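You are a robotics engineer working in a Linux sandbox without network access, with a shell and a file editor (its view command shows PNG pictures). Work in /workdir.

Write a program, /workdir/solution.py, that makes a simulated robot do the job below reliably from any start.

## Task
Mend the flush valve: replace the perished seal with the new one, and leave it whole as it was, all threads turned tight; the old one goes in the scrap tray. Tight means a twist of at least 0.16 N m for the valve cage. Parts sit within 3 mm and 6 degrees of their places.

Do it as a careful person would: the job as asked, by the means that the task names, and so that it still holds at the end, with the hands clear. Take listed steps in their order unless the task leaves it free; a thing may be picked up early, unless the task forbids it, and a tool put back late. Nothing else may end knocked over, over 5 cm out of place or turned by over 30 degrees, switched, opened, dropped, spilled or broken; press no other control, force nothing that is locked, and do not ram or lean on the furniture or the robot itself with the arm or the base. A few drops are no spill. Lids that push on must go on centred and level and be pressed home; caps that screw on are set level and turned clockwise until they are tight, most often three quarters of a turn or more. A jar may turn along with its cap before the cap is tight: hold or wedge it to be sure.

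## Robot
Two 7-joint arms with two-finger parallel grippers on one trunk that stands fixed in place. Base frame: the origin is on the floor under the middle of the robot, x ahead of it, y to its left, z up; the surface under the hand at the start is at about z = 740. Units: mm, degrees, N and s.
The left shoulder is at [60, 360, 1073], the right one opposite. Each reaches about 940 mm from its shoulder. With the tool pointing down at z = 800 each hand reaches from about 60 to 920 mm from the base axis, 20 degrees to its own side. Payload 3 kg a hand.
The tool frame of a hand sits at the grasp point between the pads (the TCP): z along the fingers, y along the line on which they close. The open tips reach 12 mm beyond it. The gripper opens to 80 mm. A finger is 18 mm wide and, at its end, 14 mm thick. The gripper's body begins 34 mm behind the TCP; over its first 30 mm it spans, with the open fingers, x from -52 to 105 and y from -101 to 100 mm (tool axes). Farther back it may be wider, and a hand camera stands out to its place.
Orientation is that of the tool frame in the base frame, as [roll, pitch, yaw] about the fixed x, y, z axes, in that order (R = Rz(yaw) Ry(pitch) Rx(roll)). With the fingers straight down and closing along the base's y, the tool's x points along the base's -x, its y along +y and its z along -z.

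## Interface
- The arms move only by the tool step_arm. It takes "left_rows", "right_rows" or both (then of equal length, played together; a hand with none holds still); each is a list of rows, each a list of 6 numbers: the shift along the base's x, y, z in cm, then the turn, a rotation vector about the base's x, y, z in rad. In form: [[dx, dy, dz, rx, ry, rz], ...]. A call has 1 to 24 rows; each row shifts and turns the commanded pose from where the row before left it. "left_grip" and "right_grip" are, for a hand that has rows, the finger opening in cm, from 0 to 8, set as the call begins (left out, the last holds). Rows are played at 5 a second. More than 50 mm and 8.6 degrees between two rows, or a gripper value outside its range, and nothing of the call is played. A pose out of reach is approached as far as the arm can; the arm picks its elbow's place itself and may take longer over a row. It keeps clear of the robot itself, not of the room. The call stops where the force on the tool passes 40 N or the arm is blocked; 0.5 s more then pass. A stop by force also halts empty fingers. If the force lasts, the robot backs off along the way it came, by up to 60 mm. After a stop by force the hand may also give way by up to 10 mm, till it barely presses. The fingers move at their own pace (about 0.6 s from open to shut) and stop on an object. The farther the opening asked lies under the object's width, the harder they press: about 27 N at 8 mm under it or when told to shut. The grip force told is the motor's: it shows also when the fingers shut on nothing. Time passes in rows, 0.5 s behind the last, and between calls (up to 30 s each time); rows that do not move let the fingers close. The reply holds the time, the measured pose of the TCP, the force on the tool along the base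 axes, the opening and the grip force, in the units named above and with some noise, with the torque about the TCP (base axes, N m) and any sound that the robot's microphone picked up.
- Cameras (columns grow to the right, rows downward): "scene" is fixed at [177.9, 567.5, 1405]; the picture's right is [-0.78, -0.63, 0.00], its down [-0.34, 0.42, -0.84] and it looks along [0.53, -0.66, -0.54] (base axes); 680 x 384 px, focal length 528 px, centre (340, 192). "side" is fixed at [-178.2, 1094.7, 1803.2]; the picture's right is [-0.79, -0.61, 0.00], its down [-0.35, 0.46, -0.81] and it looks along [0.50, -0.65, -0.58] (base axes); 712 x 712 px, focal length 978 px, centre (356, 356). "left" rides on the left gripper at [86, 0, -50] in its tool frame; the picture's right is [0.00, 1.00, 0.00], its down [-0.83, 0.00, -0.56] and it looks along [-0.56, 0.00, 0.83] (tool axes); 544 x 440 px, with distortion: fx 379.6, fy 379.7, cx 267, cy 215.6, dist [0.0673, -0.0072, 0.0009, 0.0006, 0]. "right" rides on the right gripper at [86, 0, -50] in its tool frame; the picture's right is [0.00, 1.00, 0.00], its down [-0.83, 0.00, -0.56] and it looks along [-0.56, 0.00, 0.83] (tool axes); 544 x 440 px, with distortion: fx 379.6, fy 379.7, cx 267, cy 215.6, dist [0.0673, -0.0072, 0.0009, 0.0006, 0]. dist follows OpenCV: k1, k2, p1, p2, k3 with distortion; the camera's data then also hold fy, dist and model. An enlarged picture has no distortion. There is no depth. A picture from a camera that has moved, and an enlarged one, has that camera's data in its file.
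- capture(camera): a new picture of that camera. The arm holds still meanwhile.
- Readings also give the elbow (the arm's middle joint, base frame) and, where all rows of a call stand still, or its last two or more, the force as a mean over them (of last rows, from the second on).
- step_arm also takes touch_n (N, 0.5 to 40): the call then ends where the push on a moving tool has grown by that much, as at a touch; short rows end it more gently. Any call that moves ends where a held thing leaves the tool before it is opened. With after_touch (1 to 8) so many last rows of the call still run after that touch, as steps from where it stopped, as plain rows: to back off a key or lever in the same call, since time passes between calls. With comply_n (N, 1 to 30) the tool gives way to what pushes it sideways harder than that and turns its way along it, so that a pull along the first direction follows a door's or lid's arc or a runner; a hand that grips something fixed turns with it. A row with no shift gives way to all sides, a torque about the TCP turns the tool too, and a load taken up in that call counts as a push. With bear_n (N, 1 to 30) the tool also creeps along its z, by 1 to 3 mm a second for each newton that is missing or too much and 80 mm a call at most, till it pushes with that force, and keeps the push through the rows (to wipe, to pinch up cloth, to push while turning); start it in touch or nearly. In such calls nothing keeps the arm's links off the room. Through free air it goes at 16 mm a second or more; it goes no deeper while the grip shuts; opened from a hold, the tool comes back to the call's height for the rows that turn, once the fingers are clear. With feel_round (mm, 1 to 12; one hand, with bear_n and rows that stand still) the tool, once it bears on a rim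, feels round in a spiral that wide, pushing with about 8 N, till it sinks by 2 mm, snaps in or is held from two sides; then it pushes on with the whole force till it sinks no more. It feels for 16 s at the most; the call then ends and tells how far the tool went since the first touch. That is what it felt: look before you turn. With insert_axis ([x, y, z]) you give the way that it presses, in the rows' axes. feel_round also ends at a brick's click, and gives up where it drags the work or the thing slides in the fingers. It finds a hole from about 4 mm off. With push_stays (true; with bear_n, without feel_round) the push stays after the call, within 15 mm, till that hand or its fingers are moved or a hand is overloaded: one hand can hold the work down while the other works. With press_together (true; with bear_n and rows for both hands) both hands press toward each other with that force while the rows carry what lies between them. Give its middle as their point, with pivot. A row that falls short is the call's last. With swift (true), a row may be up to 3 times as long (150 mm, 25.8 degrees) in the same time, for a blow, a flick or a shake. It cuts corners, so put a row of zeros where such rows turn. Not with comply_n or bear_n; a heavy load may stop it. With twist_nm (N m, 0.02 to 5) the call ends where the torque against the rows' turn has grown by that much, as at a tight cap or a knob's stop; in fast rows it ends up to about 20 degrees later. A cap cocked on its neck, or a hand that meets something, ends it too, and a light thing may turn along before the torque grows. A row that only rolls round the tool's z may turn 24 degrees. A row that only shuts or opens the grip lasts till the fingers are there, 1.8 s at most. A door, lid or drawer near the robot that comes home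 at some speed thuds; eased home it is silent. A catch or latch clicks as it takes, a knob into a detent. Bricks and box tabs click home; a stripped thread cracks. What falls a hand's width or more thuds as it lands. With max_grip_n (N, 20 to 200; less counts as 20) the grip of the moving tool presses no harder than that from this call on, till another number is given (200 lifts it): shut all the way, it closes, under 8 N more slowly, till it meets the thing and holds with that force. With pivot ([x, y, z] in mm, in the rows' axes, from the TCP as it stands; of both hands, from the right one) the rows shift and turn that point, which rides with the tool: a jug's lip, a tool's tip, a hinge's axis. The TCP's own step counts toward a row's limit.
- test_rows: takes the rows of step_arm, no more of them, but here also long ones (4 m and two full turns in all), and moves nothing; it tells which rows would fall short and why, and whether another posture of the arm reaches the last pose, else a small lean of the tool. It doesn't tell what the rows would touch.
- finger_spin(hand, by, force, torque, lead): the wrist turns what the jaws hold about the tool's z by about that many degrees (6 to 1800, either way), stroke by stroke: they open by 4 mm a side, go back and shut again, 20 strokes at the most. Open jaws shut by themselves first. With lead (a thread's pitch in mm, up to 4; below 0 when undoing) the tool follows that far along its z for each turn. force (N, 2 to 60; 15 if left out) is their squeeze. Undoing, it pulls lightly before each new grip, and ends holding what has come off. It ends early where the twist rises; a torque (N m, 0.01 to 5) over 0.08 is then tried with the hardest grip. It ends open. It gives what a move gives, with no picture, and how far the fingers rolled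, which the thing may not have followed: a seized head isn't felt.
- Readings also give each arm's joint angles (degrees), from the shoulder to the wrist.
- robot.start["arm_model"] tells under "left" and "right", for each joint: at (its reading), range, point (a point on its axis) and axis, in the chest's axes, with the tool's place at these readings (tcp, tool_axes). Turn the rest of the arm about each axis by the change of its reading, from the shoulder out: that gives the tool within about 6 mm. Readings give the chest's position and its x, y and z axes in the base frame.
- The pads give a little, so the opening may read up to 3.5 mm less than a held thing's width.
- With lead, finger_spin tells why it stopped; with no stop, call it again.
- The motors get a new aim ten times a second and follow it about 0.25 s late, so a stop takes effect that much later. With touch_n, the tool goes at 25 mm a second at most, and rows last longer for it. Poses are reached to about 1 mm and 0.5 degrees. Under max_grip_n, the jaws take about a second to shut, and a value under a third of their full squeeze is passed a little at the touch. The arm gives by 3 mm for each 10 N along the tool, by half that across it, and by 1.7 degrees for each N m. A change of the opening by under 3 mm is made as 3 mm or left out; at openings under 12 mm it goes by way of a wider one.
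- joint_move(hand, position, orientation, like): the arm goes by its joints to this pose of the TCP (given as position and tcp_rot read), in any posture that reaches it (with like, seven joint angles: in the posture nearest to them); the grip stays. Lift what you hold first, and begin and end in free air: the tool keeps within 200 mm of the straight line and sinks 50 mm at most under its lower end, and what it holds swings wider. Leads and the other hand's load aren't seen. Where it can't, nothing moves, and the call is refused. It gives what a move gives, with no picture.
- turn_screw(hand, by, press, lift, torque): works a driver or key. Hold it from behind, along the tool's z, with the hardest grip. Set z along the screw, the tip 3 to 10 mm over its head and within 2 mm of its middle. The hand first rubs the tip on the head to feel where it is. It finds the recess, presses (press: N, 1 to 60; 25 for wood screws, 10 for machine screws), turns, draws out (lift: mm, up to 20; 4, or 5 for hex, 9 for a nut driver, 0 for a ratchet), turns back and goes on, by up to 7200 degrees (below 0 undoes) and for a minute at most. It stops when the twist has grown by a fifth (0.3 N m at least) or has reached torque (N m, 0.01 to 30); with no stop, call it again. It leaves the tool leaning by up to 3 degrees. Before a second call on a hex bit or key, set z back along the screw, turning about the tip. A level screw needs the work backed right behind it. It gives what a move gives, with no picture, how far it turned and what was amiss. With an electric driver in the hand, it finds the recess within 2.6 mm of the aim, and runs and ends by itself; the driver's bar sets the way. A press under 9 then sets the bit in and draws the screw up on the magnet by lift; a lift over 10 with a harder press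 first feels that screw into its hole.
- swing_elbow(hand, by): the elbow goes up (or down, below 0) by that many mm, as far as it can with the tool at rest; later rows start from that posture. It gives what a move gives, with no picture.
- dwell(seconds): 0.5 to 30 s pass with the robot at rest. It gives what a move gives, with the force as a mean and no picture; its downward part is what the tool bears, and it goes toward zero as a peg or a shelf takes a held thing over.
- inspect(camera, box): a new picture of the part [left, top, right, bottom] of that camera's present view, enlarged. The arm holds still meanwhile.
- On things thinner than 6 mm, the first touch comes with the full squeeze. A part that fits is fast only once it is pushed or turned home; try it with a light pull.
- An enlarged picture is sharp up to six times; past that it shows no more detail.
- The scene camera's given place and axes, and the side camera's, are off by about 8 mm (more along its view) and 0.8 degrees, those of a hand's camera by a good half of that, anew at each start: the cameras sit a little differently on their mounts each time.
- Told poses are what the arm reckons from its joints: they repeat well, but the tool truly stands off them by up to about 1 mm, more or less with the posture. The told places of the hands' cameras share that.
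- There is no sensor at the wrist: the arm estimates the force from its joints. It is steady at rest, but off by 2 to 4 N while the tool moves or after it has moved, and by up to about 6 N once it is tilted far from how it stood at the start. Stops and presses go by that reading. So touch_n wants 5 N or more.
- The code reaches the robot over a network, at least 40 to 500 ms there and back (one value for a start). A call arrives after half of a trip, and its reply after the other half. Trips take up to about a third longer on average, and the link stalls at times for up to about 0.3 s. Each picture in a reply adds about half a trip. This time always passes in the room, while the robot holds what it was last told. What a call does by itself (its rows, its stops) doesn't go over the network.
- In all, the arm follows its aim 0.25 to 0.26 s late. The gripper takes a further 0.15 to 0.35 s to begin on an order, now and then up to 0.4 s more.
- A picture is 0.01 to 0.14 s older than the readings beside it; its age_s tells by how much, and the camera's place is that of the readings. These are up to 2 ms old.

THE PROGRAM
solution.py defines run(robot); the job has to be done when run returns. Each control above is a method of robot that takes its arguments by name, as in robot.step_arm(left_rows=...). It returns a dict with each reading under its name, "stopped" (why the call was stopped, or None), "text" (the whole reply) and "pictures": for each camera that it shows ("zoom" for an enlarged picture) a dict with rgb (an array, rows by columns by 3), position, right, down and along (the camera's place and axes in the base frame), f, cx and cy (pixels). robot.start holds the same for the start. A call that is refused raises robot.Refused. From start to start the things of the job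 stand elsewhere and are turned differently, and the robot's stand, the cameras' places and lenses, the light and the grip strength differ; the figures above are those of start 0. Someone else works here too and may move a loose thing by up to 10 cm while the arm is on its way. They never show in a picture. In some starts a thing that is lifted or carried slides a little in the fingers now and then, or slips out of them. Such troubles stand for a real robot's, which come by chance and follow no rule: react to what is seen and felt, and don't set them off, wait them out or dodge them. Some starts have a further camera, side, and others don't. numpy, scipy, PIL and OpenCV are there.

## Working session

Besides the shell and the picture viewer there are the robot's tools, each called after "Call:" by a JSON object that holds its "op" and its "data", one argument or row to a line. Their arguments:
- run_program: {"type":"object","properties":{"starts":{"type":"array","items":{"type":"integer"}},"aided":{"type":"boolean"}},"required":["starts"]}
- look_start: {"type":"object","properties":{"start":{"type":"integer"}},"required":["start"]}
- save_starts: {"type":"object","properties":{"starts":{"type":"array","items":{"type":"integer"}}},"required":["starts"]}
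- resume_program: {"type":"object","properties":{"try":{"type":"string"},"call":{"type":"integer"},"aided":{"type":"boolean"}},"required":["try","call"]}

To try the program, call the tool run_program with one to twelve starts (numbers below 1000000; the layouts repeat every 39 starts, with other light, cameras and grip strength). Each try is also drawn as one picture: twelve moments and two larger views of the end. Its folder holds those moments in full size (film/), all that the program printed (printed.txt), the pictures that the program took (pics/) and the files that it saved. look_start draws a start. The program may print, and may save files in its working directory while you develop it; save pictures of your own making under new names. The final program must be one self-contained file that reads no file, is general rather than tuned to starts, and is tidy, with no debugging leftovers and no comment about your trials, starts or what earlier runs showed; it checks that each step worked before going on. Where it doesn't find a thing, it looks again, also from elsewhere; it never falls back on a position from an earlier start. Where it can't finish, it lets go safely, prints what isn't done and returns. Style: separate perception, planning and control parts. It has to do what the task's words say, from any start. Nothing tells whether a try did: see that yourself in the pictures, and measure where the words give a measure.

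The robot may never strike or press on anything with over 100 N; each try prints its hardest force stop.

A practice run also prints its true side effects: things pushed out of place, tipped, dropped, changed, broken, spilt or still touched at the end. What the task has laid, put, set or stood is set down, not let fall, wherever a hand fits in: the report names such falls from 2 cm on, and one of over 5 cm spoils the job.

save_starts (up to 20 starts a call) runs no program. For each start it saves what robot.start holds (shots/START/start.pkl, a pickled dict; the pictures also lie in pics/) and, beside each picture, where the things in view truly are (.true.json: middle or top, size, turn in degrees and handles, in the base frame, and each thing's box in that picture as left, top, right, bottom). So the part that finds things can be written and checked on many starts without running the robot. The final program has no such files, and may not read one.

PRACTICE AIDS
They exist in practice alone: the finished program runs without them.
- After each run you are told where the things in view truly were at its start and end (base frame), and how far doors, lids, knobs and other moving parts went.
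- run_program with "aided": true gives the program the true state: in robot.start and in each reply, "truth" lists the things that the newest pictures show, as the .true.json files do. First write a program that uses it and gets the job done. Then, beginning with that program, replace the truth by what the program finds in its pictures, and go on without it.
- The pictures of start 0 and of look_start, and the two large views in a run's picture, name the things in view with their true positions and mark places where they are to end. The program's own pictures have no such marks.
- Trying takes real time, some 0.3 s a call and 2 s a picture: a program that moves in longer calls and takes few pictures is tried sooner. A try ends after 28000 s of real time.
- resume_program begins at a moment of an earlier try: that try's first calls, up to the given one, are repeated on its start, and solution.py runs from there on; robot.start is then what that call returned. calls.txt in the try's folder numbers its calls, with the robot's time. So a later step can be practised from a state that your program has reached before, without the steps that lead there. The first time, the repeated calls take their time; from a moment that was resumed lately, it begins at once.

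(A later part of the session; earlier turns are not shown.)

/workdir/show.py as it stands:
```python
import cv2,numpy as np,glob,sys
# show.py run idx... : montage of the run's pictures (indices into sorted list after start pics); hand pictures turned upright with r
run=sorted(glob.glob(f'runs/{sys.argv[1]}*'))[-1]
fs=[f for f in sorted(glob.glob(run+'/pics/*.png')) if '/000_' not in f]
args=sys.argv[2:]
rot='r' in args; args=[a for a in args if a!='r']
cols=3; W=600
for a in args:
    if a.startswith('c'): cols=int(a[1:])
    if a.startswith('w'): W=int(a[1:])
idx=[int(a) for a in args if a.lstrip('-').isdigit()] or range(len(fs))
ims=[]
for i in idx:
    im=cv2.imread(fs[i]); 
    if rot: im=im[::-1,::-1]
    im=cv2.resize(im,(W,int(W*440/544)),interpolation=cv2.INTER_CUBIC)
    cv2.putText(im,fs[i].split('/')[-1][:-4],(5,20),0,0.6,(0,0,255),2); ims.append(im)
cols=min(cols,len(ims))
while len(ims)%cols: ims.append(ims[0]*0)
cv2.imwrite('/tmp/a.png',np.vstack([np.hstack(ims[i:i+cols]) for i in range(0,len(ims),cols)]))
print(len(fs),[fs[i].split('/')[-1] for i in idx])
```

View /tmp/m7.png

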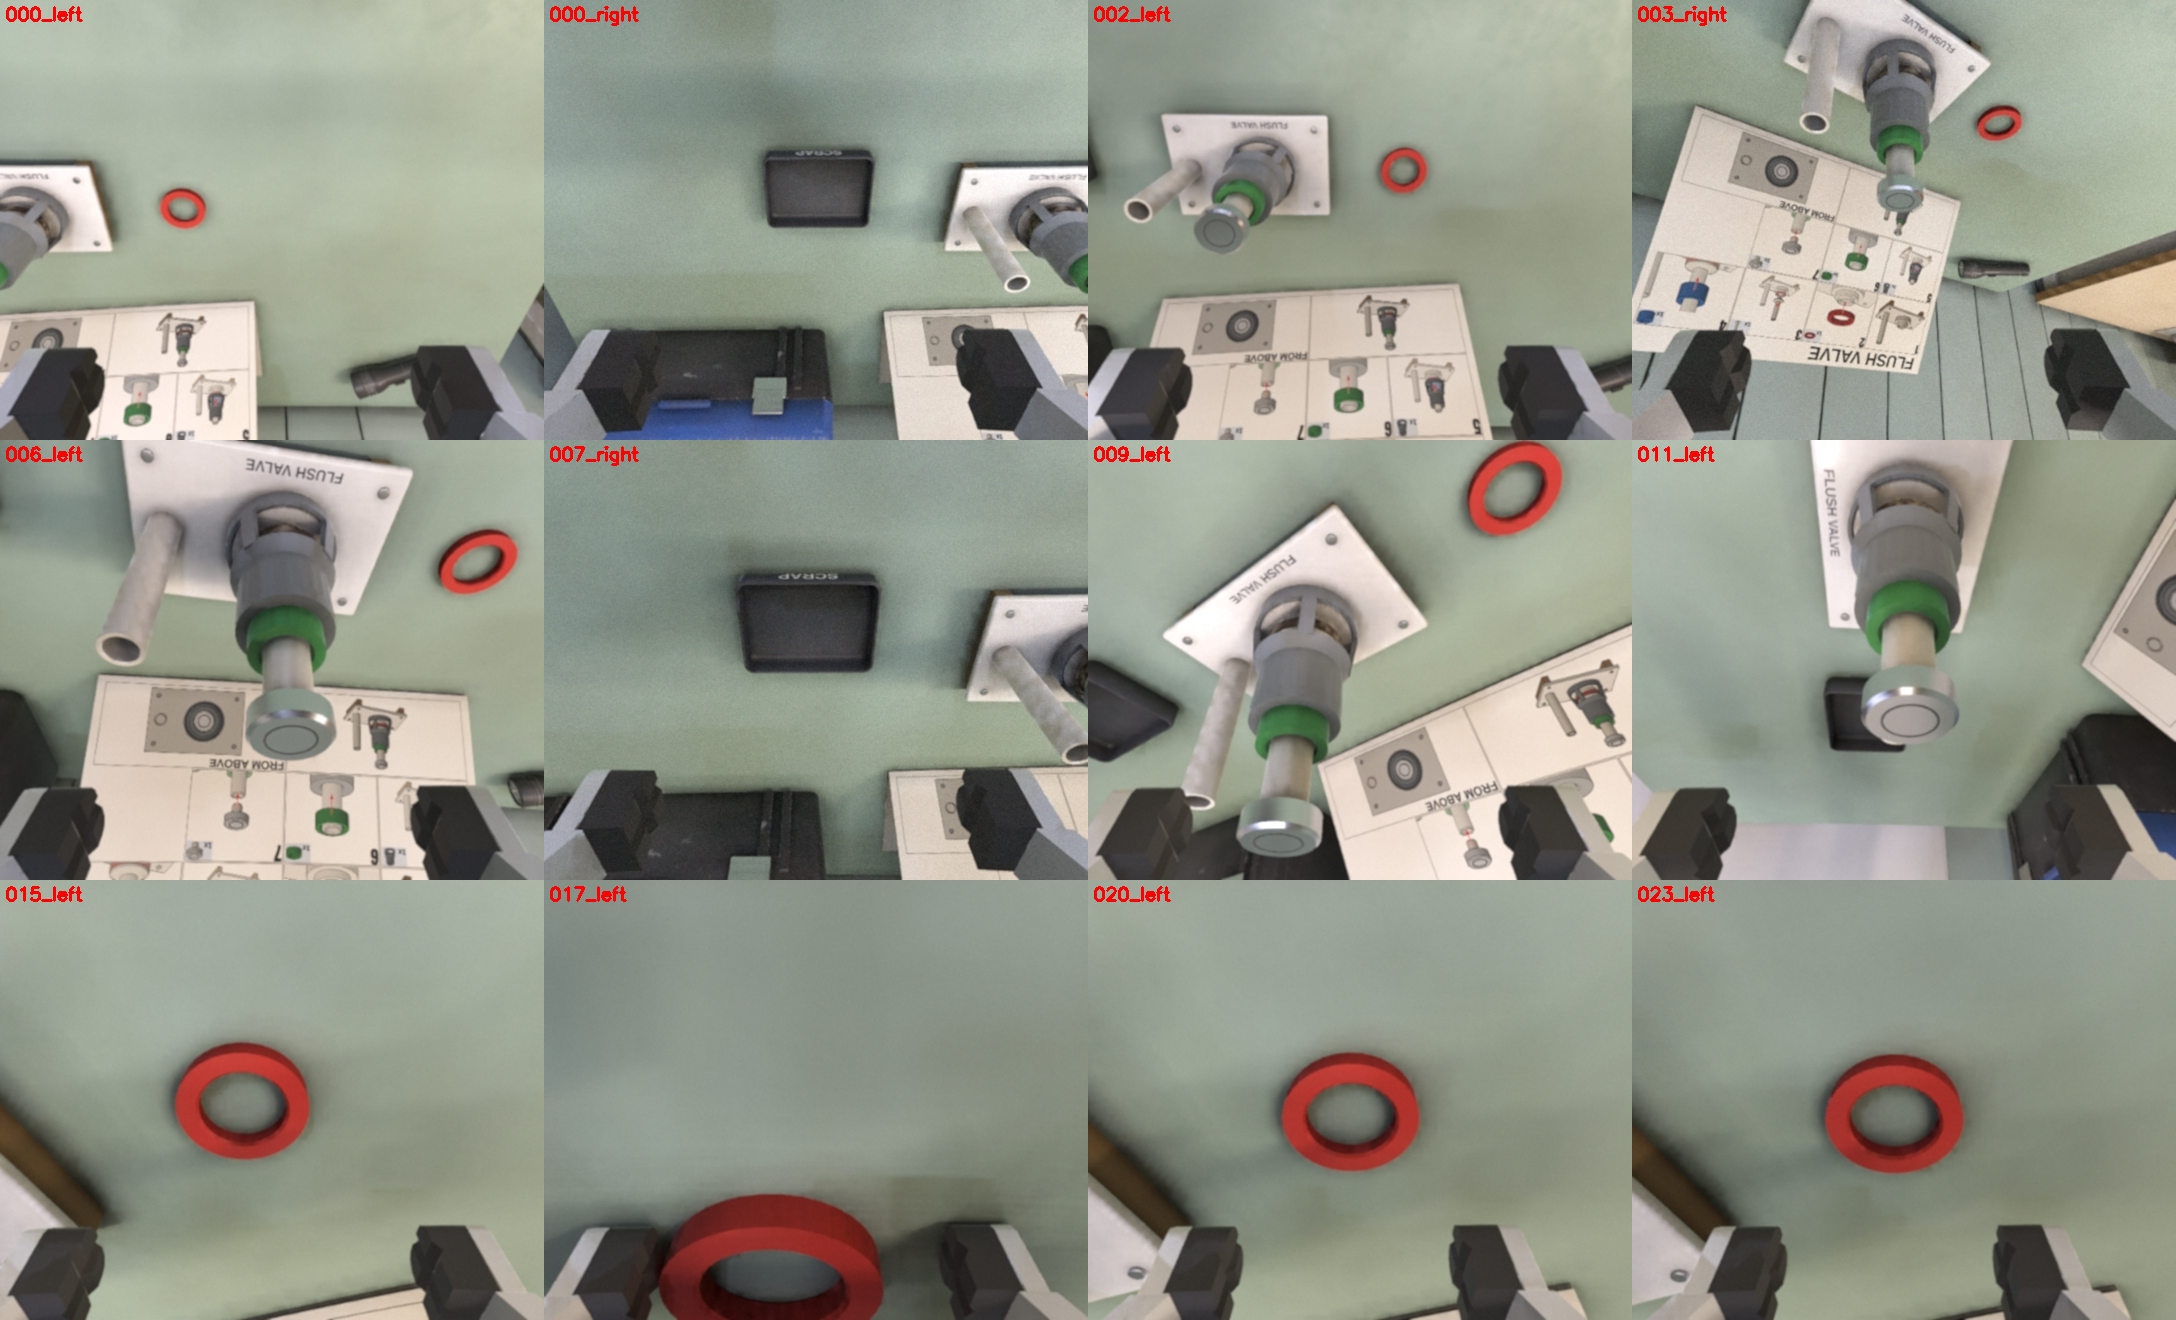

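View /tmp/m15.png

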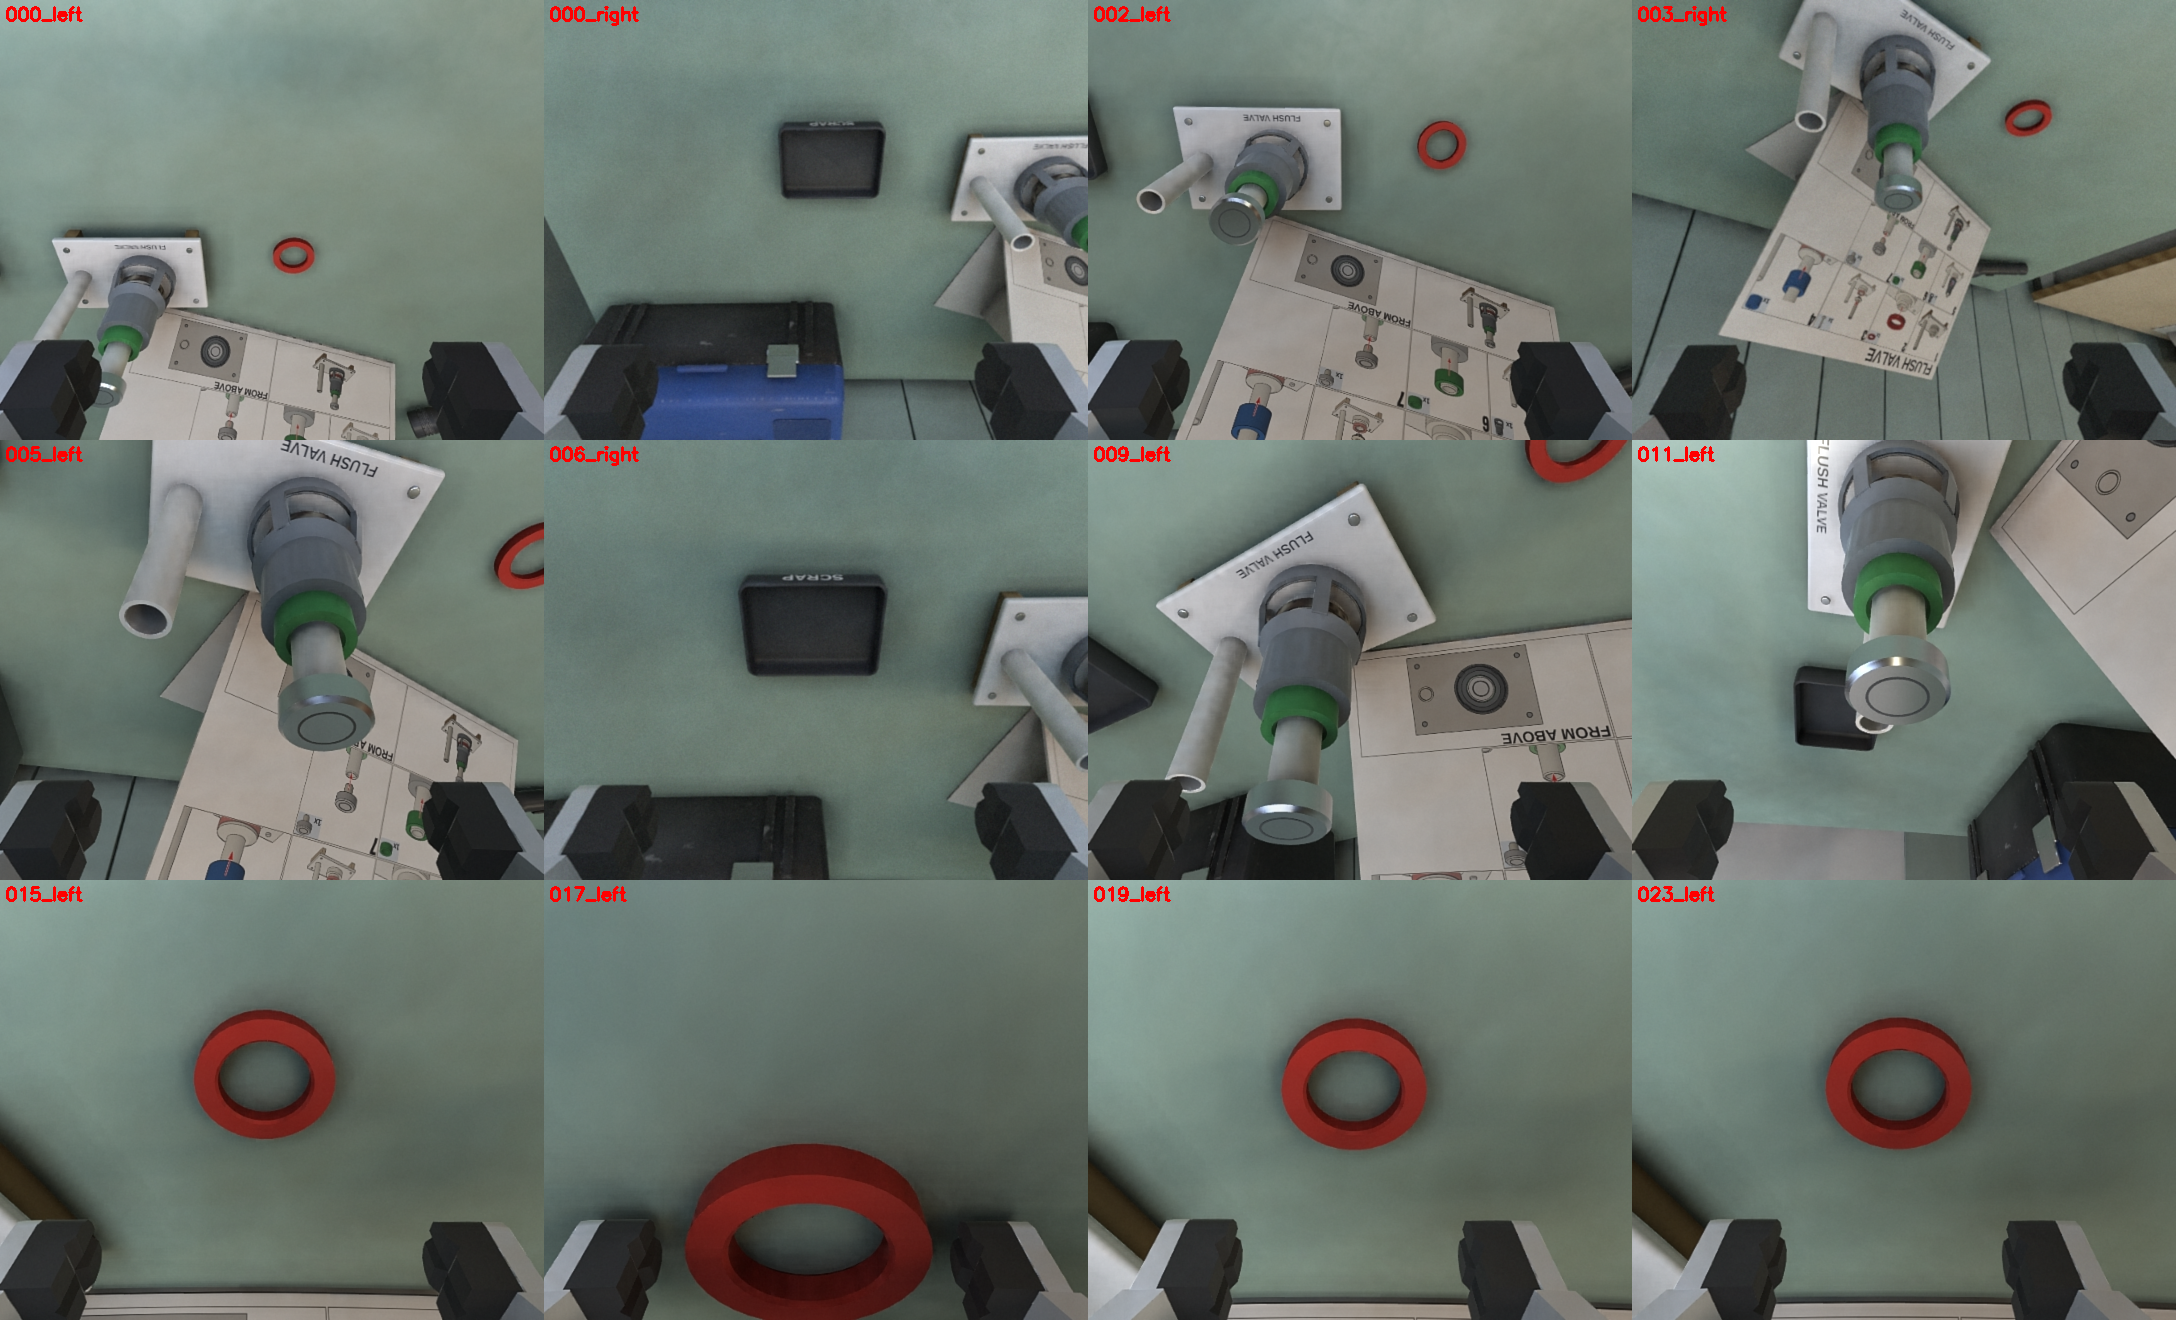

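```bash
cd /workdir && for s in 11 12 15 18 25 27; do echo == $s; grep -v truth runs/015_start$s/printed.txt | cut -c1-200 | tail -5; done; cat shots/7/pics/*left.true.json 2>/dev/null | head -c 1500; ls shots/7 shots/7/pics
```

```text
== 11
[10]  t=13.3 l p=[627.6, 229.9, 830.0] yd=-20.0 tl=0.1 F=[-0.4, 0.7, -0.2] M=[-0.16, -0.11, -0.02] w=79.9 g=0.1  newseal[628,230,744]y-119t0
[12]  t=15.1 l p=[627.4, 230.2, 754.6] yd=-20.0 tl=0.0 F=[-0.3, 1.1, 0.9] M=[-0.2, -0.06, 0.1] w=71.9 g=0.0  newseal[628,230,744]y-119t0
[14]  t=18.1 l p=[626.6, 230.4, 823.6] yd=-20.0 tl=0.1 F=[0.1, 0.0, -1.4] M=[-0.14, -0.21, 0.0] w=51.5 g=0.5  newseal[627,230,813]y-119t0
[16]  t=20.2 l p=[567.4, 330.6, 824.3] yd=-20.0 tl=0.1 F=[-1.3, -0.4, -0.9] M=[-0.01, -0.26, 0.09] w=51.5 g=0.4  newseal[568,330,814]y-119t0
[17]  t=22.1 l p=[626.9, 230.2, 823.8] yd=-20.0 tl=0.1 F=[0.7, 0.8, -0.8] M=[-0.06, -0.02, 0.04] w=51.5 g=0.4  newseal[628,230,814]y-119t0
== 12
[10]  t=14.0 l p=[816.7, 306.1, 830.6] yd=-20.0 tl=0.2 F=[-0.8, -1.4, -0.7] M=[0.21, -0.07, -0.06] w=80.1 g=0.1  newseal[818,306,744]y74t0
[12]  t=15.5 l p=[816.7, 306.1, 755.2] yd=-20.0 tl=0.0 F=[-2.4, -1.3, 1.3] M=[0.02, -0.37, 0.12] w=71.9 g=0.1  newseal[818,306,744]y74t0
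[14]  t=18.1 l p=[816.5, 306.0, 824.5] yd=-20.0 tl=0.0 F=[-1.3, -0.4, -1.5] M=[0.01, -0.13, 0.04] w=52.1 g=1.2  newseal[818,305,813]y74t0
[16]  t=20.0 l p=[756.6, 406.0, 824.9] yd=-20.0 tl=0.1 F=[-0.3, 0.0, -0.2] M=[-0.12, -0.03, -0.01] w=52.1 g=0.1  newseal[758,405,814]y74t0
[17]  t=21.8 l p=[816.7, 305.8, 824.4] yd=-20.0 tl=0.1 F=[-2.0, 1.0, -0.9] M=[-0.27, -0.11, 0.05] w=52.1 g=0.7  newseal[818,305,813]y74t0
== 15
[10]  t=11.9 l p=[745.5, 224.1, 830.7] yd=-20.0 tl=0.1 F=[0.1, -0.1, 0.9] M=[-0.06, 0.17, -0.05] w=80.1 g=0.0  newseal[745,224,744]y177t0
[12]  t=13.4 l p=[745.1, 223.8, 755.2] yd=-20.0 tl=0.1 F=[-0.3, 0.7, 2.0] M=[-0.12, -0.05, 0.03] w=72.0 g=0.1  newseal[745,224,744]y177t0
[14]  t=16.1 l p=[745.3, 224.5, 824.5] yd=-20.0 tl=0.1 F=[-0.6, 0.0, -0.1] M=[0.02, -0.02, 0.04] w=54.0 g=0.0  newseal[746,224,744]y176t0
[16]  t=18.0 l p=[685.3, 324.3, 824.9] yd=-20.0 tl=0.2 F=[-0.1, -1.2, 0.4] M=[0.14, -0.03, 0.01] w=54.0 g=0.0  newseal[746,224,744]y176t0
[17]  t=19.8 l p=[745.6, 224.6, 825.0] yd=-20.0 tl=0.1 F=[0.2, 0.6, 0.6] M=[-0.11, 0.11, -0.02] w=54.0 g=0.0  newseal[746,224,744]y176t0
== 18
[10]  t=13.6 l p=[486.8, -0.4, 829.9] yd=-80.1 tl=0.1 F=[-0.3, 0.9, -0.8] M=[-0.08, -0.05, -0.02] w=80.0 g=0.0  newseal[487,0,744]y-53t0
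[12]  t=15.2 l p=[487.3, -0.6, 753.5] yd=-80.0 tl=0.1 F=[0.7, -0.9, 0.2] M=[0.12, 0.1, 0.13] w=72.0 g=0.1  newseal[487,0,744]y-53t0
[14]  t=18.3 l p=[487.0, 0.5, 823.7] yd=-80.0 tl=0.1 F=[1.7, -1.2, -2.1] M=[0.04, 0.1, 0.11] w=53.2 g=0.6  newseal[487,1,813]y-53t0
[16]  t=20.3 l p=[428.1, 100.1, 824.2] yd=-80.0 tl=0.0 F=[1.6, -2.5, -1.8] M=[0.28, 0.11, 0.07] w=53.2 g=0.7  newseal[428,101,813]y-53t0
[17]  t=22.2 l p=[486.9, 0.2, 823.8] yd=-80.0 tl=0.2 F=[0.1, 1.3, -0.2] M=[-0.09, 0.05, 0.03] w=53.2 g=0.4  newseal[487,1,813]y-53t0
== 25
[10]  t=13.2 l p=[693.9, 195.1, 829.5] yd=-20.1 tl=0.0 F=[-1.7, 0.1, 0.3] M=[-0.02, -0.07, -0.03] w=80.1 g=0.0  newseal[694,196,744]y-143t0
[12]  t=14.9 l p=[693.8, 195.4, 753.6] yd=-20.0 tl=0.0 F=[-1.5, -0.1, 1.1] M=[0.06, -0.07, -0.02] w=72.1 g=0.0  newseal[694,196,744]y-143t0
[14]  t=17.7 l p=[693.5, 195.7, 823.2] yd=-20.0 tl=0.0 F=[-1.5, -0.5, -1.3] M=[0.14, -0.15, -0.01] w=53.2 g=0.5  newseal[694,196,813]y-143t0
[16]  t=19.7 l p=[633.7, 295.3, 824.1] yd=-20.1 tl=0.1 F=[0.1, -0.3, 0.8] M=[0.18, -0.11, 0.05] w=53.2 g=0.5  newseal[634,296,813]y-143t0
[17]  t=21.6 l p=[693.1, 194.8, 823.1] yd=-20.0 tl=0.2 F=[-0.8, -0.2, 0.0] M=[0.06, -0.01, -0.03] w=53.2 g=0.6  newseal[693,195,813]y-143t0
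== 27
[10]  t=12.5 l p=[509.0, 178.9, 830.1] yd=-80.1 tl=0.1 F=[-0.8, 0.7, 0.4] M=[0.02, -0.06, 0.21] w=80.0 g=0.1  newseal[510,179,744]y-66t0
[12]  t=14.1 l p=[508.8, 178.1, 753.9] yd=-80.1 tl=0.1 F=[-0.5, 0.0, 0.8] M=[0.01, -0.15, 0.11] w=72.0 g=0.0  newseal[510,179,744]y-66t0
[14]  t=16.9 l p=[508.3, 179.1, 824.0] yd=-80.2 tl=0.1 F=[-0.3, 1.1, 0.5] M=[0.05, -0.13, -0.01] w=52.9 g=0.1  newseal[510,180,744]y-65t0
[16]  t=18.9 l p=[449.1, 278.4, 824.2] yd=-80.2 tl=0.2 F=[0.0, 0.5, 0.0] M=[0.14, -0.03, -0.03] w=52.9 g=0.0  newseal[510,180,744]y-65t0
[17]  t=20.7 l p=[508.6, 179.0, 823.9] yd=-80.2 tl=0.2 F=[-1.6, 0.5, 0.7] M=[-0.07, -0.26, 0.13] w=52.9 g=0.1  newseal[510,180,744]y-65t0
{"time_s": 0.0, "things": [{"name": "new seal", "centre": [770.0, 97.0, 744.0], "size": [56.0, 56.0, 9.0], "yaw": 94.0, "tilt": 0, "foot_top_z": [740.0, 749.0], "box": [160, 187, 206, 229]}, {"name": "lift tube", "centre": [760.0, -70.0, 856.0], "size": [54.0, 53.0, 127.0], "yaw": -90.0, "tilt": 0, "foot_top_z": [793.0, 920.0], "box": [-15, 211, 45, 290]}, {"name": "stop ring", "centre": [760.0, -70.0, 874.0], "size": [42.0, 40.0, 16.0], "yaw": -90.0, "tilt": 0, "foot_top_z": [866.0, 882.0], "box": [-15, 254, 8, 297]}, {"name": "flush button", "centre": [760.0, -70.0, 916.0], "size": [40.0, 39.0, 33.0], "yaw": -90.0, "tilt": 0, "foot_top_z": [900.0, 933.0]}, {"name": "valve cage", "centre": [760.0, -70.0, 819.0], "size": [77.0, 77.0, 94.0], "yaw": -90.0, "tilt": 0, "foot_top_z": [772.0, 866.0], "box": [-15, 186, 69, 290]}, {"name": "perished seal", "centre": [760.0, -70.0, 800.0], "size": [56.0, 56.0, 9.0], "yaw": -90.0, "tilt": 0, "foot_top_z": [796.0, 805.0], "box": [-2, 206, 51, 241]}, {"name": "scrap tray", "top": [735.0, -340.0, 744.0], "size": [124.0, 94.0], "yaw": -90.0}, {"name": "scrap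 tray", "centre": [735.0, -340.0, 752.0], "size": [130.0, 100.0, 25.0], "yaw": -90.0, "tilt": 0, "foot_top_z": [740.0, 765.0]}]}shots/7:
pics
start.pkl

shots/7/pics:
000_left.json
000_left.png
000_left.true.json
000_right.json
000_right.png
000_right.true.json
000_scene.json
000_scene.png
000_scene.true.json
000_side.json
000_side.png
000_side.true.json
```

```bash
cd /workdir && cat > truth.py <<'E'
import json,glob,numpy as np,pickle
def truth(s):
    T={}
    for f in glob.glob(f'shots/{s%39}/pics/*.true.json'):
        for t in json.load(open(f))['things']:
            if 'centre' in t: T[t['name']]=t
    return T
def start(s): return pickle.load(open(f'shots/{s}/start.pkl','rb'))
if __name__=='__main__':
    for s in range(39):
        T=truth(s); V=np.array(T['valve cage']['centre']); S=np.array(T['new seal']['centre']); L=T.get('leaflet')
        print(s,V[:2],'d%.0f al%.0f'%(np.hypot(V[0]-60,V[1]-360),np.degrees(np.arctan2(V[1]-360,V[0]-60))),'seal',(S-V)[:2],'d%.0f'%np.hypot(S[0]-60,S[1]-360),'leaf',(np.array(L['centre'])-V)[:2],L['yaw'])
    print(T['leaflet'],[k for k in T])
    st=start(3); print(st.keys(), {k:(v if k!='rgb' else v.shape) for k,v in st['pictures']['left'].items()}, {k:(v if k!='rgb' else v.shape) for k,v in st['pictures']['scene'].items()}); print(st['arm_model']['left'])
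E
python3 truth.py
```

```text
Traceback (most recent call last):
  File "/workdir/truth.py", line 12, in <module>
    print(s,V[:2],'d%.0f al%.0f'%(np.hypot(V[0]-60,V[1]-360),np.degrees(np.arctan2(V[1]-360,V[0]-60))),'seal',(S-V)[:2],'d%.0f'%np.hypot(S[0]-60,S[1]-360),'leaf',(np.array(L['centre'])-V)[:2],L['yaw'])
                                                                                                                                                                            ~^^^^^^^^^^
TypeError: 'NoneType' object is not subscriptable
```

```bash
cd /workdir && python3 show.py 014 c4 w500
```

```text
8 ['091_left.png', '104_left.png', '106_left.png', '114_left.png', '126_left.png', '133_left.png', '217_right.png', '228_scene.png']
```

View /tmp/a.png

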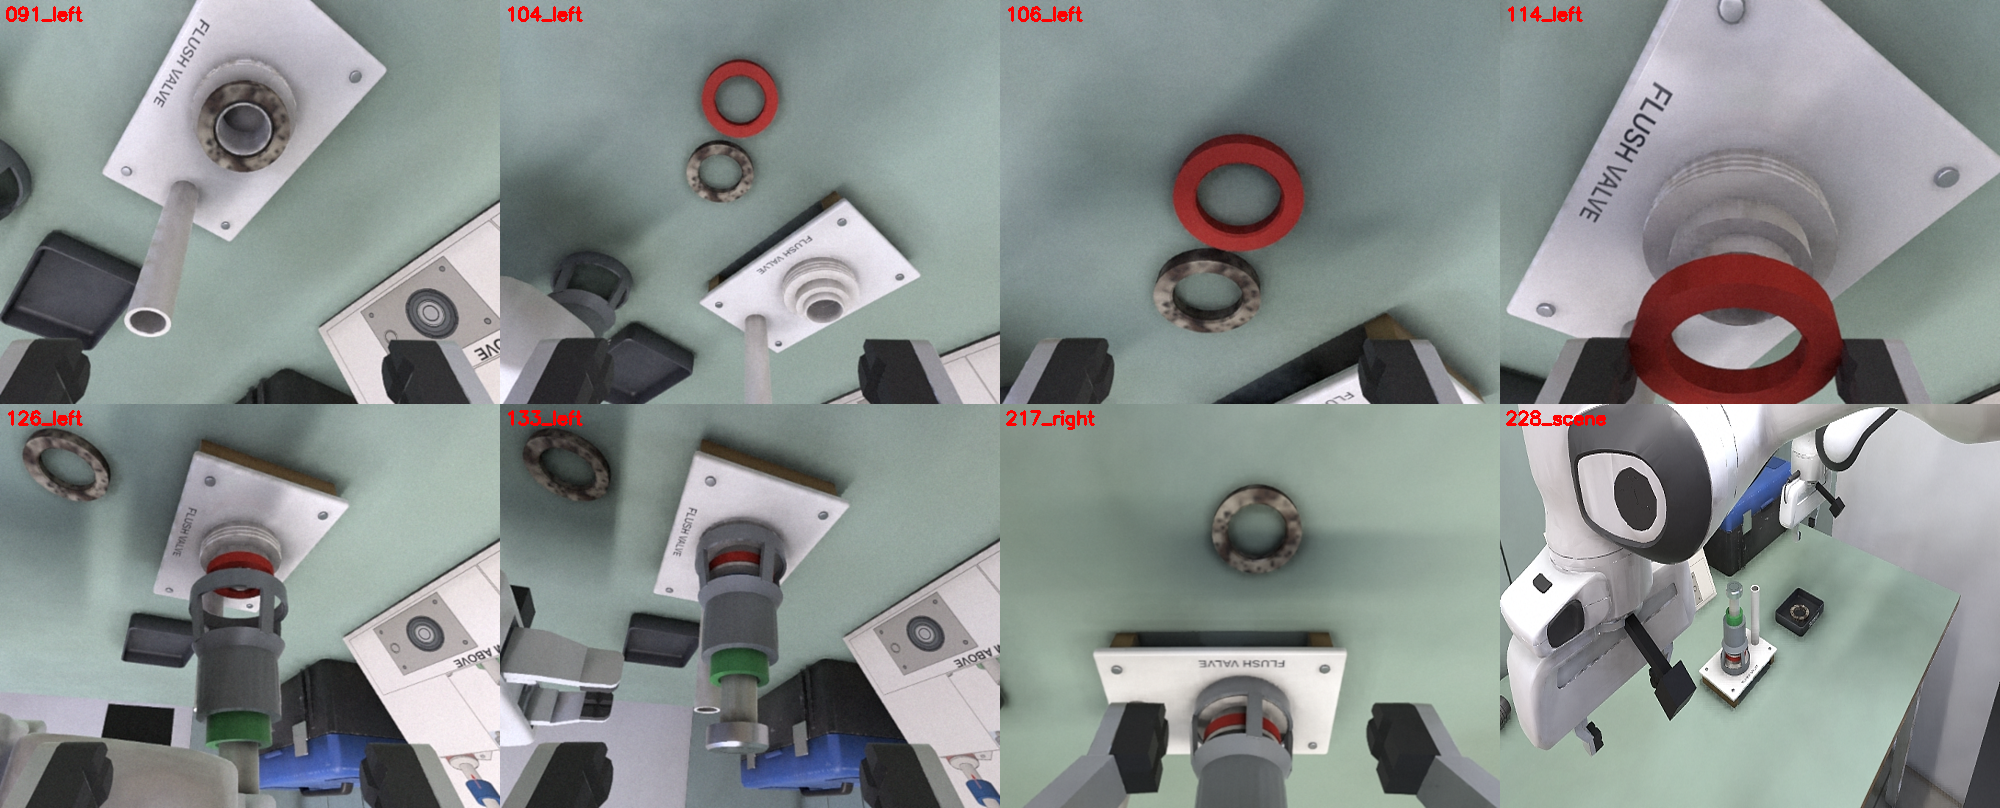

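```bash
cd /workdir && cat list.py; python3 - <<'E'
from truth import *
for s in (0,7,15,21):
    print(s,list(truth(s)))
for f in glob.glob('shots/21/pics/*.true.json'): print(f,[ (t['name']) for t in json.load(open(f))['things']])
E
```

```text
import json,glob,pickle
import numpy as np
for s in range(39):
    th={}
    for f in glob.glob(f'shots/{s}/pics/*.true.json'):
        for t in json.load(open(f))['things']: th[t['name']]=t
    d=pickle.load(open(f'shots/{s}/start.pkl','rb'))
    c=np.array(th['valve cage']['centre'])
    g=lambda n:(np.array(th[n].get('centre',th[n].get('top')))-c)[:2] if n in th else None
    print(s, len(d['pictures']), c, th['valve cage']['yaw'],'seal',g('new seal'),'tray',g('scrap tray'),'leaf',g('leaflet'), th.get('leaflet',{}).get('yaw'),[n for n in th if n not in('flush button','lift tube','new seal','perished seal','scrap tray','stop ring','valve cage')], d['left_position'], d['right_position'])
0 ['new seal', 'lift tube', 'stop ring', 'flush button', 'valve cage', 'perished seal']
7 ['new seal', 'lift tube', 'stop ring', 'flush button', 'valve cage', 'perished seal', 'scrap tray']
15 ['new seal', 'lift tube', 'stop ring', 'flush button', 'valve cage', 'perished seal', 'scrap tray']
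21 ['new seal', 'lift tube', 'stop ring', 'flush button', 'valve cage', 'perished seal', 'scrap tray']
shots/21/pics/000_side.true.json ['new seal', 'lift tube', 'stop ring', 'flush button', 'valve cage', 'perished seal', 'scrap tray', 'scrap tray']
shots/21/pics/000_scene.true.json ['new seal', 'lift tube', 'stop ring', 'flush button', 'valve cage', 'perished seal', 'scrap tray', 'scrap tray']
shots/21/pics/000_right.true.json ['new seal', 'lift tube', 'stop ring', 'flush button', 'valve cage', 'perished seal', 'scrap tray', 'scrap tray']
shots/21/pics/000_left.true.json ['new seal', 'lift tube', 'stop ring', 'flush button', 'valve cage', 'perished seal', 'scrap tray', 'scrap tray']
```

```bash
cd /workdir && python3 list.py | cut -c1-170; python3 - <<'E'
from truth import *
st=start(3); print(st.keys(), {k:(v if k!='rgb' else v.shape) for k,v in st['pictures']['left'].items()}, {k:(v if k!='rgb' else v.shape) for k,v in st['pictures']['scene'].items()}); print(st['arm_model']['left'])
E
```

```text
0 4 [710. -20. 819.] -90.0 seal [-172.   66.] tray [ -25. -270.] leaf None None [] [629.2, 190.2, 1105.2] [557.9, -261.0, 1194.0]
1 4 [660. 130. 819.] -90.0 seal [ 57. 175.] tray [ -25. -270.] leaf None None [] [505.5, 351.0, 1129.0] [581.6, -123.2, 1166.8]
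2 4 [710.  30. 819.] -90.0 seal [-52. 155.] tray [ -25. -270.] leaf None None [] [493.9, 251.9, 1183.2] [546.0, -233.0, 1149.4]
3 4 [610.  30. 819.] -90.0 seal [-10. 245.] tray [ -25. -270.] leaf None None [] [603.9, 342.8, 1170.7] [555.1, -152.9, 1168.3]
4 4 [660. 130. 819.] -90.0 seal [-71. 106.] tray [ -25. -270.] leaf None None [] [571.1, 389.8, 1089.5] [547.6, -185.8, 1155.5]
5 4 [760. -20. 819.] -90.0 seal [  9. 224.] tray [ -25. -270.] leaf None None [] [646.7, 222.2, 1085.8] [612.8, -293.0, 1123.4]
6 4 [710.  80. 819.] -90.0 seal [-155.   86.] tray [ -25. -270.] leaf None None [] [517.1, 235.7, 1125.4] [552.5, -202.0, 1162.0]
7 4 [760. -70. 819.] -90.0 seal [ 10. 167.] tray [ -25. -270.] leaf None None [] [590.7, 198.4, 1101.7] [581.9, -348.6, 1105.6]
8 4 [710.  30. 819.] -90.0 seal [-26. 213.] tray [ -25. -270.] leaf None None [] [450.1, 254.0, 1098.5] [595.8, -254.2, 1106.7]
9 4 [610.  80. 819.] -90.0 seal [-103.   64.] tray [ -25. -270.] leaf None None [] [519.1, 321.2, 1163.8] [600.9, -149.1, 1145.8]
10 4 [710.  80. 819.] -90.0 seal [-107.  110.] tray [ -25. -270.] leaf None None [] [512.4, 326.6, 1096.5] [554.2, -134.4, 1188.7]
11 4 [660.  80. 819.] -90.0 seal [-32. 150.] tray [ -25. -270.] leaf None None [] [568.6, 274.1, 1094.6] [591.4, -220.5, 1164.1]
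12 4 [810. 130. 819.] -90.0 seal [  8. 176.] tray [ -25. -270.] leaf None None [] [535.9, 387.3, 1115.1] [631.3, -162.6, 1160.0]
13 4 [760.  80. 819.] -90.0 seal [-152.  -57.] tray [ -25. -270.] leaf None None [] [637.5, 235.9, 1100.0] [604.1, -197.7, 1137.7]
14 4 [660. 130. 819.] -90.0 seal [ 21. 173.] tray [ -25. -270.] leaf None None [] [485.9, 369.5, 1168.1] [665.1, -142.2, 1192.4]
15 4 [760.  30. 819.] -90.0 seal [-15. 194.] tray [ -25. -270.] leaf None None [] [491.5, 184.5, 1095.7] [597.3, -265.1, 1149.4]
16 4 [660.  30. 819.] -90.0 seal [-75. 228.] tray [ -25. -270.] leaf None None [] [511.8, 288.7, 1104.7] [483.0, -208.8, 1191.3]
17 4 [760.  30. 819.] -90.0 seal [-128.  275.] tray [ -25. -270.] leaf None None [] [562.4, 284.6, 1191.2] [567.5, -262.6, 1143.5]
18 4 [660.  30. 819.] -90.0 seal [-173.  -30.] tray [ -25. -270.] leaf [206.  13.] -74.0 ['leaflet'] [587.6, 161.0, 1094.6] [617.4, -242.7, 1177.8]
19 4 [610.  80. 819.] -90.0 seal [-10. 212.] tray [ -25. -270.] leaf [309. 103.] -93.0 ['leaflet'] [614.2, 309.5, 1121.1] [592.2, -164.5, 1141.9]
20 4 [760.  80. 819.] -90.0 seal [  2. 207.] tray [ -25. -270.] leaf None None [] [488.1, 261.7, 1098.1] [571.8, -160.9, 1105.3]
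21 4 [660. 130. 819.] -90.0 seal [90.  1.] tray [ -25. -270.] leaf None None [] [590.8, 343.1, 1158.4] [572.0, -178.3, 1083.5]
22 4 [610.  80. 819.] -90.0 seal [ 17. 256.] tray [ -25. -270.] leaf [302. 157.] -84.0 ['leaflet'] [587.2, 315.7, 1108.4] [545.2, -174.6, 1112.0]
23 4 [610. -20. 819.] -90.0 seal [133. -69.] tray [ -25. -270.] leaf None None [] [540.1, 129.5, 1116.8] [461.2, -303.6, 1127.4]
24 4 [610. -20. 819.] -90.0 seal [ 52. 146.] tray [ -25. -270.] leaf None None [] [619.5, 158.4, 1178.7] [478.7, -240.5, 1181.4]
25 4 [660. -20. 819.] -90.0 seal [ 34. 216.] tray [ -25. -270.] leaf [252.  65.] -106.0 ['leaflet'] [662.6, 198.3, 1161.3] [541.2, -235.1, 1128.9]
26 4 [660.  80. 819.] -90.0 seal [125. 179.] tray [ -25. -270.] leaf None None [] [551.7, 316.0, 1134.7] [599.4, -147.3, 1086.1]
27 4 [710.  80. 819.] -90.0 seal [-200.   99.] tray [ -25. -270.] leaf None None [] [464.6, 245.3, 1164.0] [592.5, -235.6, 1127.8]
28 4 [760.  80. 819.] -90.0 seal [-41. 165.] tray [ -25. -270.] leaf None None [] [548.0, 328.5, 1180.8] [607.1, -173.5, 1095.2]
29 4 [760. -20. 819.] -90.0 seal [ 87. 120.] tray [ -25. -270.] leaf None None [] [626.8, 220.1, 1160.2] [531.1, -229.0, 1163.8]
30 4 [810. 130. 819.] -90.0 seal [-25. 160.] tray [ -25. -270.] leaf None None [] [490.2, 229.1, 1133.0] [499.5, -155.3, 1122.8]
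31 4 [610. -20. 819.] -90.0 seal [ 56. 140.] tray [ -25. -270.] leaf None None [] [627.6, 274.4, 1179.1] [476.0, -265.8, 1149.5]
32 4 [660.  30. 819.] -90.0 seal [  2. 165.] tray [ -25. -270.] leaf None None [] [554.4, 282.1, 1086.8] [605.9, -191.0, 1186.0]
33 4 [660. -70. 819.] -90.0 seal [-94. 250.] tray [ -25. -270.] leaf None None [] [534.4, 126.7, 1178.2] [579.6, -354.6, 1118.6]
34 4 [760.  30. 819.] -90.0 seal [-162.    6.] tray [ -25. -270.] leaf None None [] [522.2, 234.1, 1178.5] [489.2, -226.8, 1091.2]
35 4 [710. -20. 819.] -90.0 seal [ 42. 201.] tray [ -25. -270.] leaf None None [] [626.5, 251.2, 1087.5] [505.4, -189.2, 1181.5]
36 4 [710.  80. 819.] -90.0 seal [-84. 144.] tray [ -25. -270.] leaf None None [] [459.1, 279.4, 1173.9] [577.1, -203.0, 1135.8]
37 4 [760.  80. 819.] -90.0 seal [-42. 162.] tray [ -25. -270.] leaf None None [] [468.5, 258.5, 1156.9] [551.7, -127.4, 1133.4]
38 4 [660.  80. 819.] -90.0 seal [-14. 191.] tray [ -25. -270.] leaf [256. 120.] -78.0 ['leaflet'] [609.3, 314.2, 1089.4] [514.2, -106.7, 1167.9]
dict_keys(['stopped', 'text', 'time', 'left_position', 'left_tcp_rot', 'left_force', 'left_moment', 'left_width', 'left_grasp_force', 'left_joint angles', 'left_elbow', 'right_position', 'right_tcp_rot', 'right_force', 'right_moment', 'right_width', 'right_grasp_force', 'right_joint angles', 'right_elbow', 'chest position', 'chest axes', 'pictures', 'arm_model']) {'position': array([ 517.4,  342.7, 1220.9]), 'right': array([-2.0e-04,  1.0e+00,  1.1e-03]), 'down': array([ 8.281e-01, -5.000e-04,  5.605e-01]), 'along': array([ 0.5605,  0.0011, -0.8281]), 'f': 379.6, 'cx': 267.0, 'cy': 215.6, 'fy': 379.7, 'dist': array([ 0.0673, -0.0072,  0.0009,  0.0006,  0.    ]), 'model': 'radial', 'age_s': 0.052, 'rgb': (440, 544, 3)} {'position': array([ 305.7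, -613.7, 1456.4]), 'right': array([ 0.9089, -0.4171,  0.    ]), 'down': array([-0.2562, -0.5583, -0.7891]), 'along': array([ 0.3291,  0.7172, -0.6143]), 'f': 387.0, 'cx': 340.0, 'cy': 192.0, 'age_s': 0.101, 'rgb': (384, 680, 3)}
{'at': [1.71, -3.31, 0.08, 107.66, -0.03, 75.8, 1.81], 'range': [[-164.0, 164.0], [-99.0, 99.0], [-164.0, 164.0], [6.0, 174.0], [-164.0, 164.0], [-33.0, 179.0], [-209.0, 119.0]], 'point': [[60.0, 360.0, 0.0], [60.0, 360.0, 0.0], [41.8, 360.5, 315.5], [124.1, 358.0, 320.2], [516.4, 345.7, 305.0], [516.4, 345.7, 305.0], [604.0, 343.0, 197.7]], 'axis': [[0.0, 0.0, -1.0], [0.0299, 0.9996, 0.0], [0.0577, -0.0017, -0.9983], [0.0314, 0.9995, 0.0001], [-0.9683, 0.0304, 0.2479], [0.0315, 0.9995, 0.0006], [0.0026, -0.0006, 1.0]], 'slides': [False, False, False, False, False, False, False], 'tcp': [603.8, 343.0, 97.7], 'tool_axes': [[-1.0, -0.0001, 0.0026], [-0.0001, 1.0, 0.0006], [-0.0026, 0.0006, -1.0]]}
```

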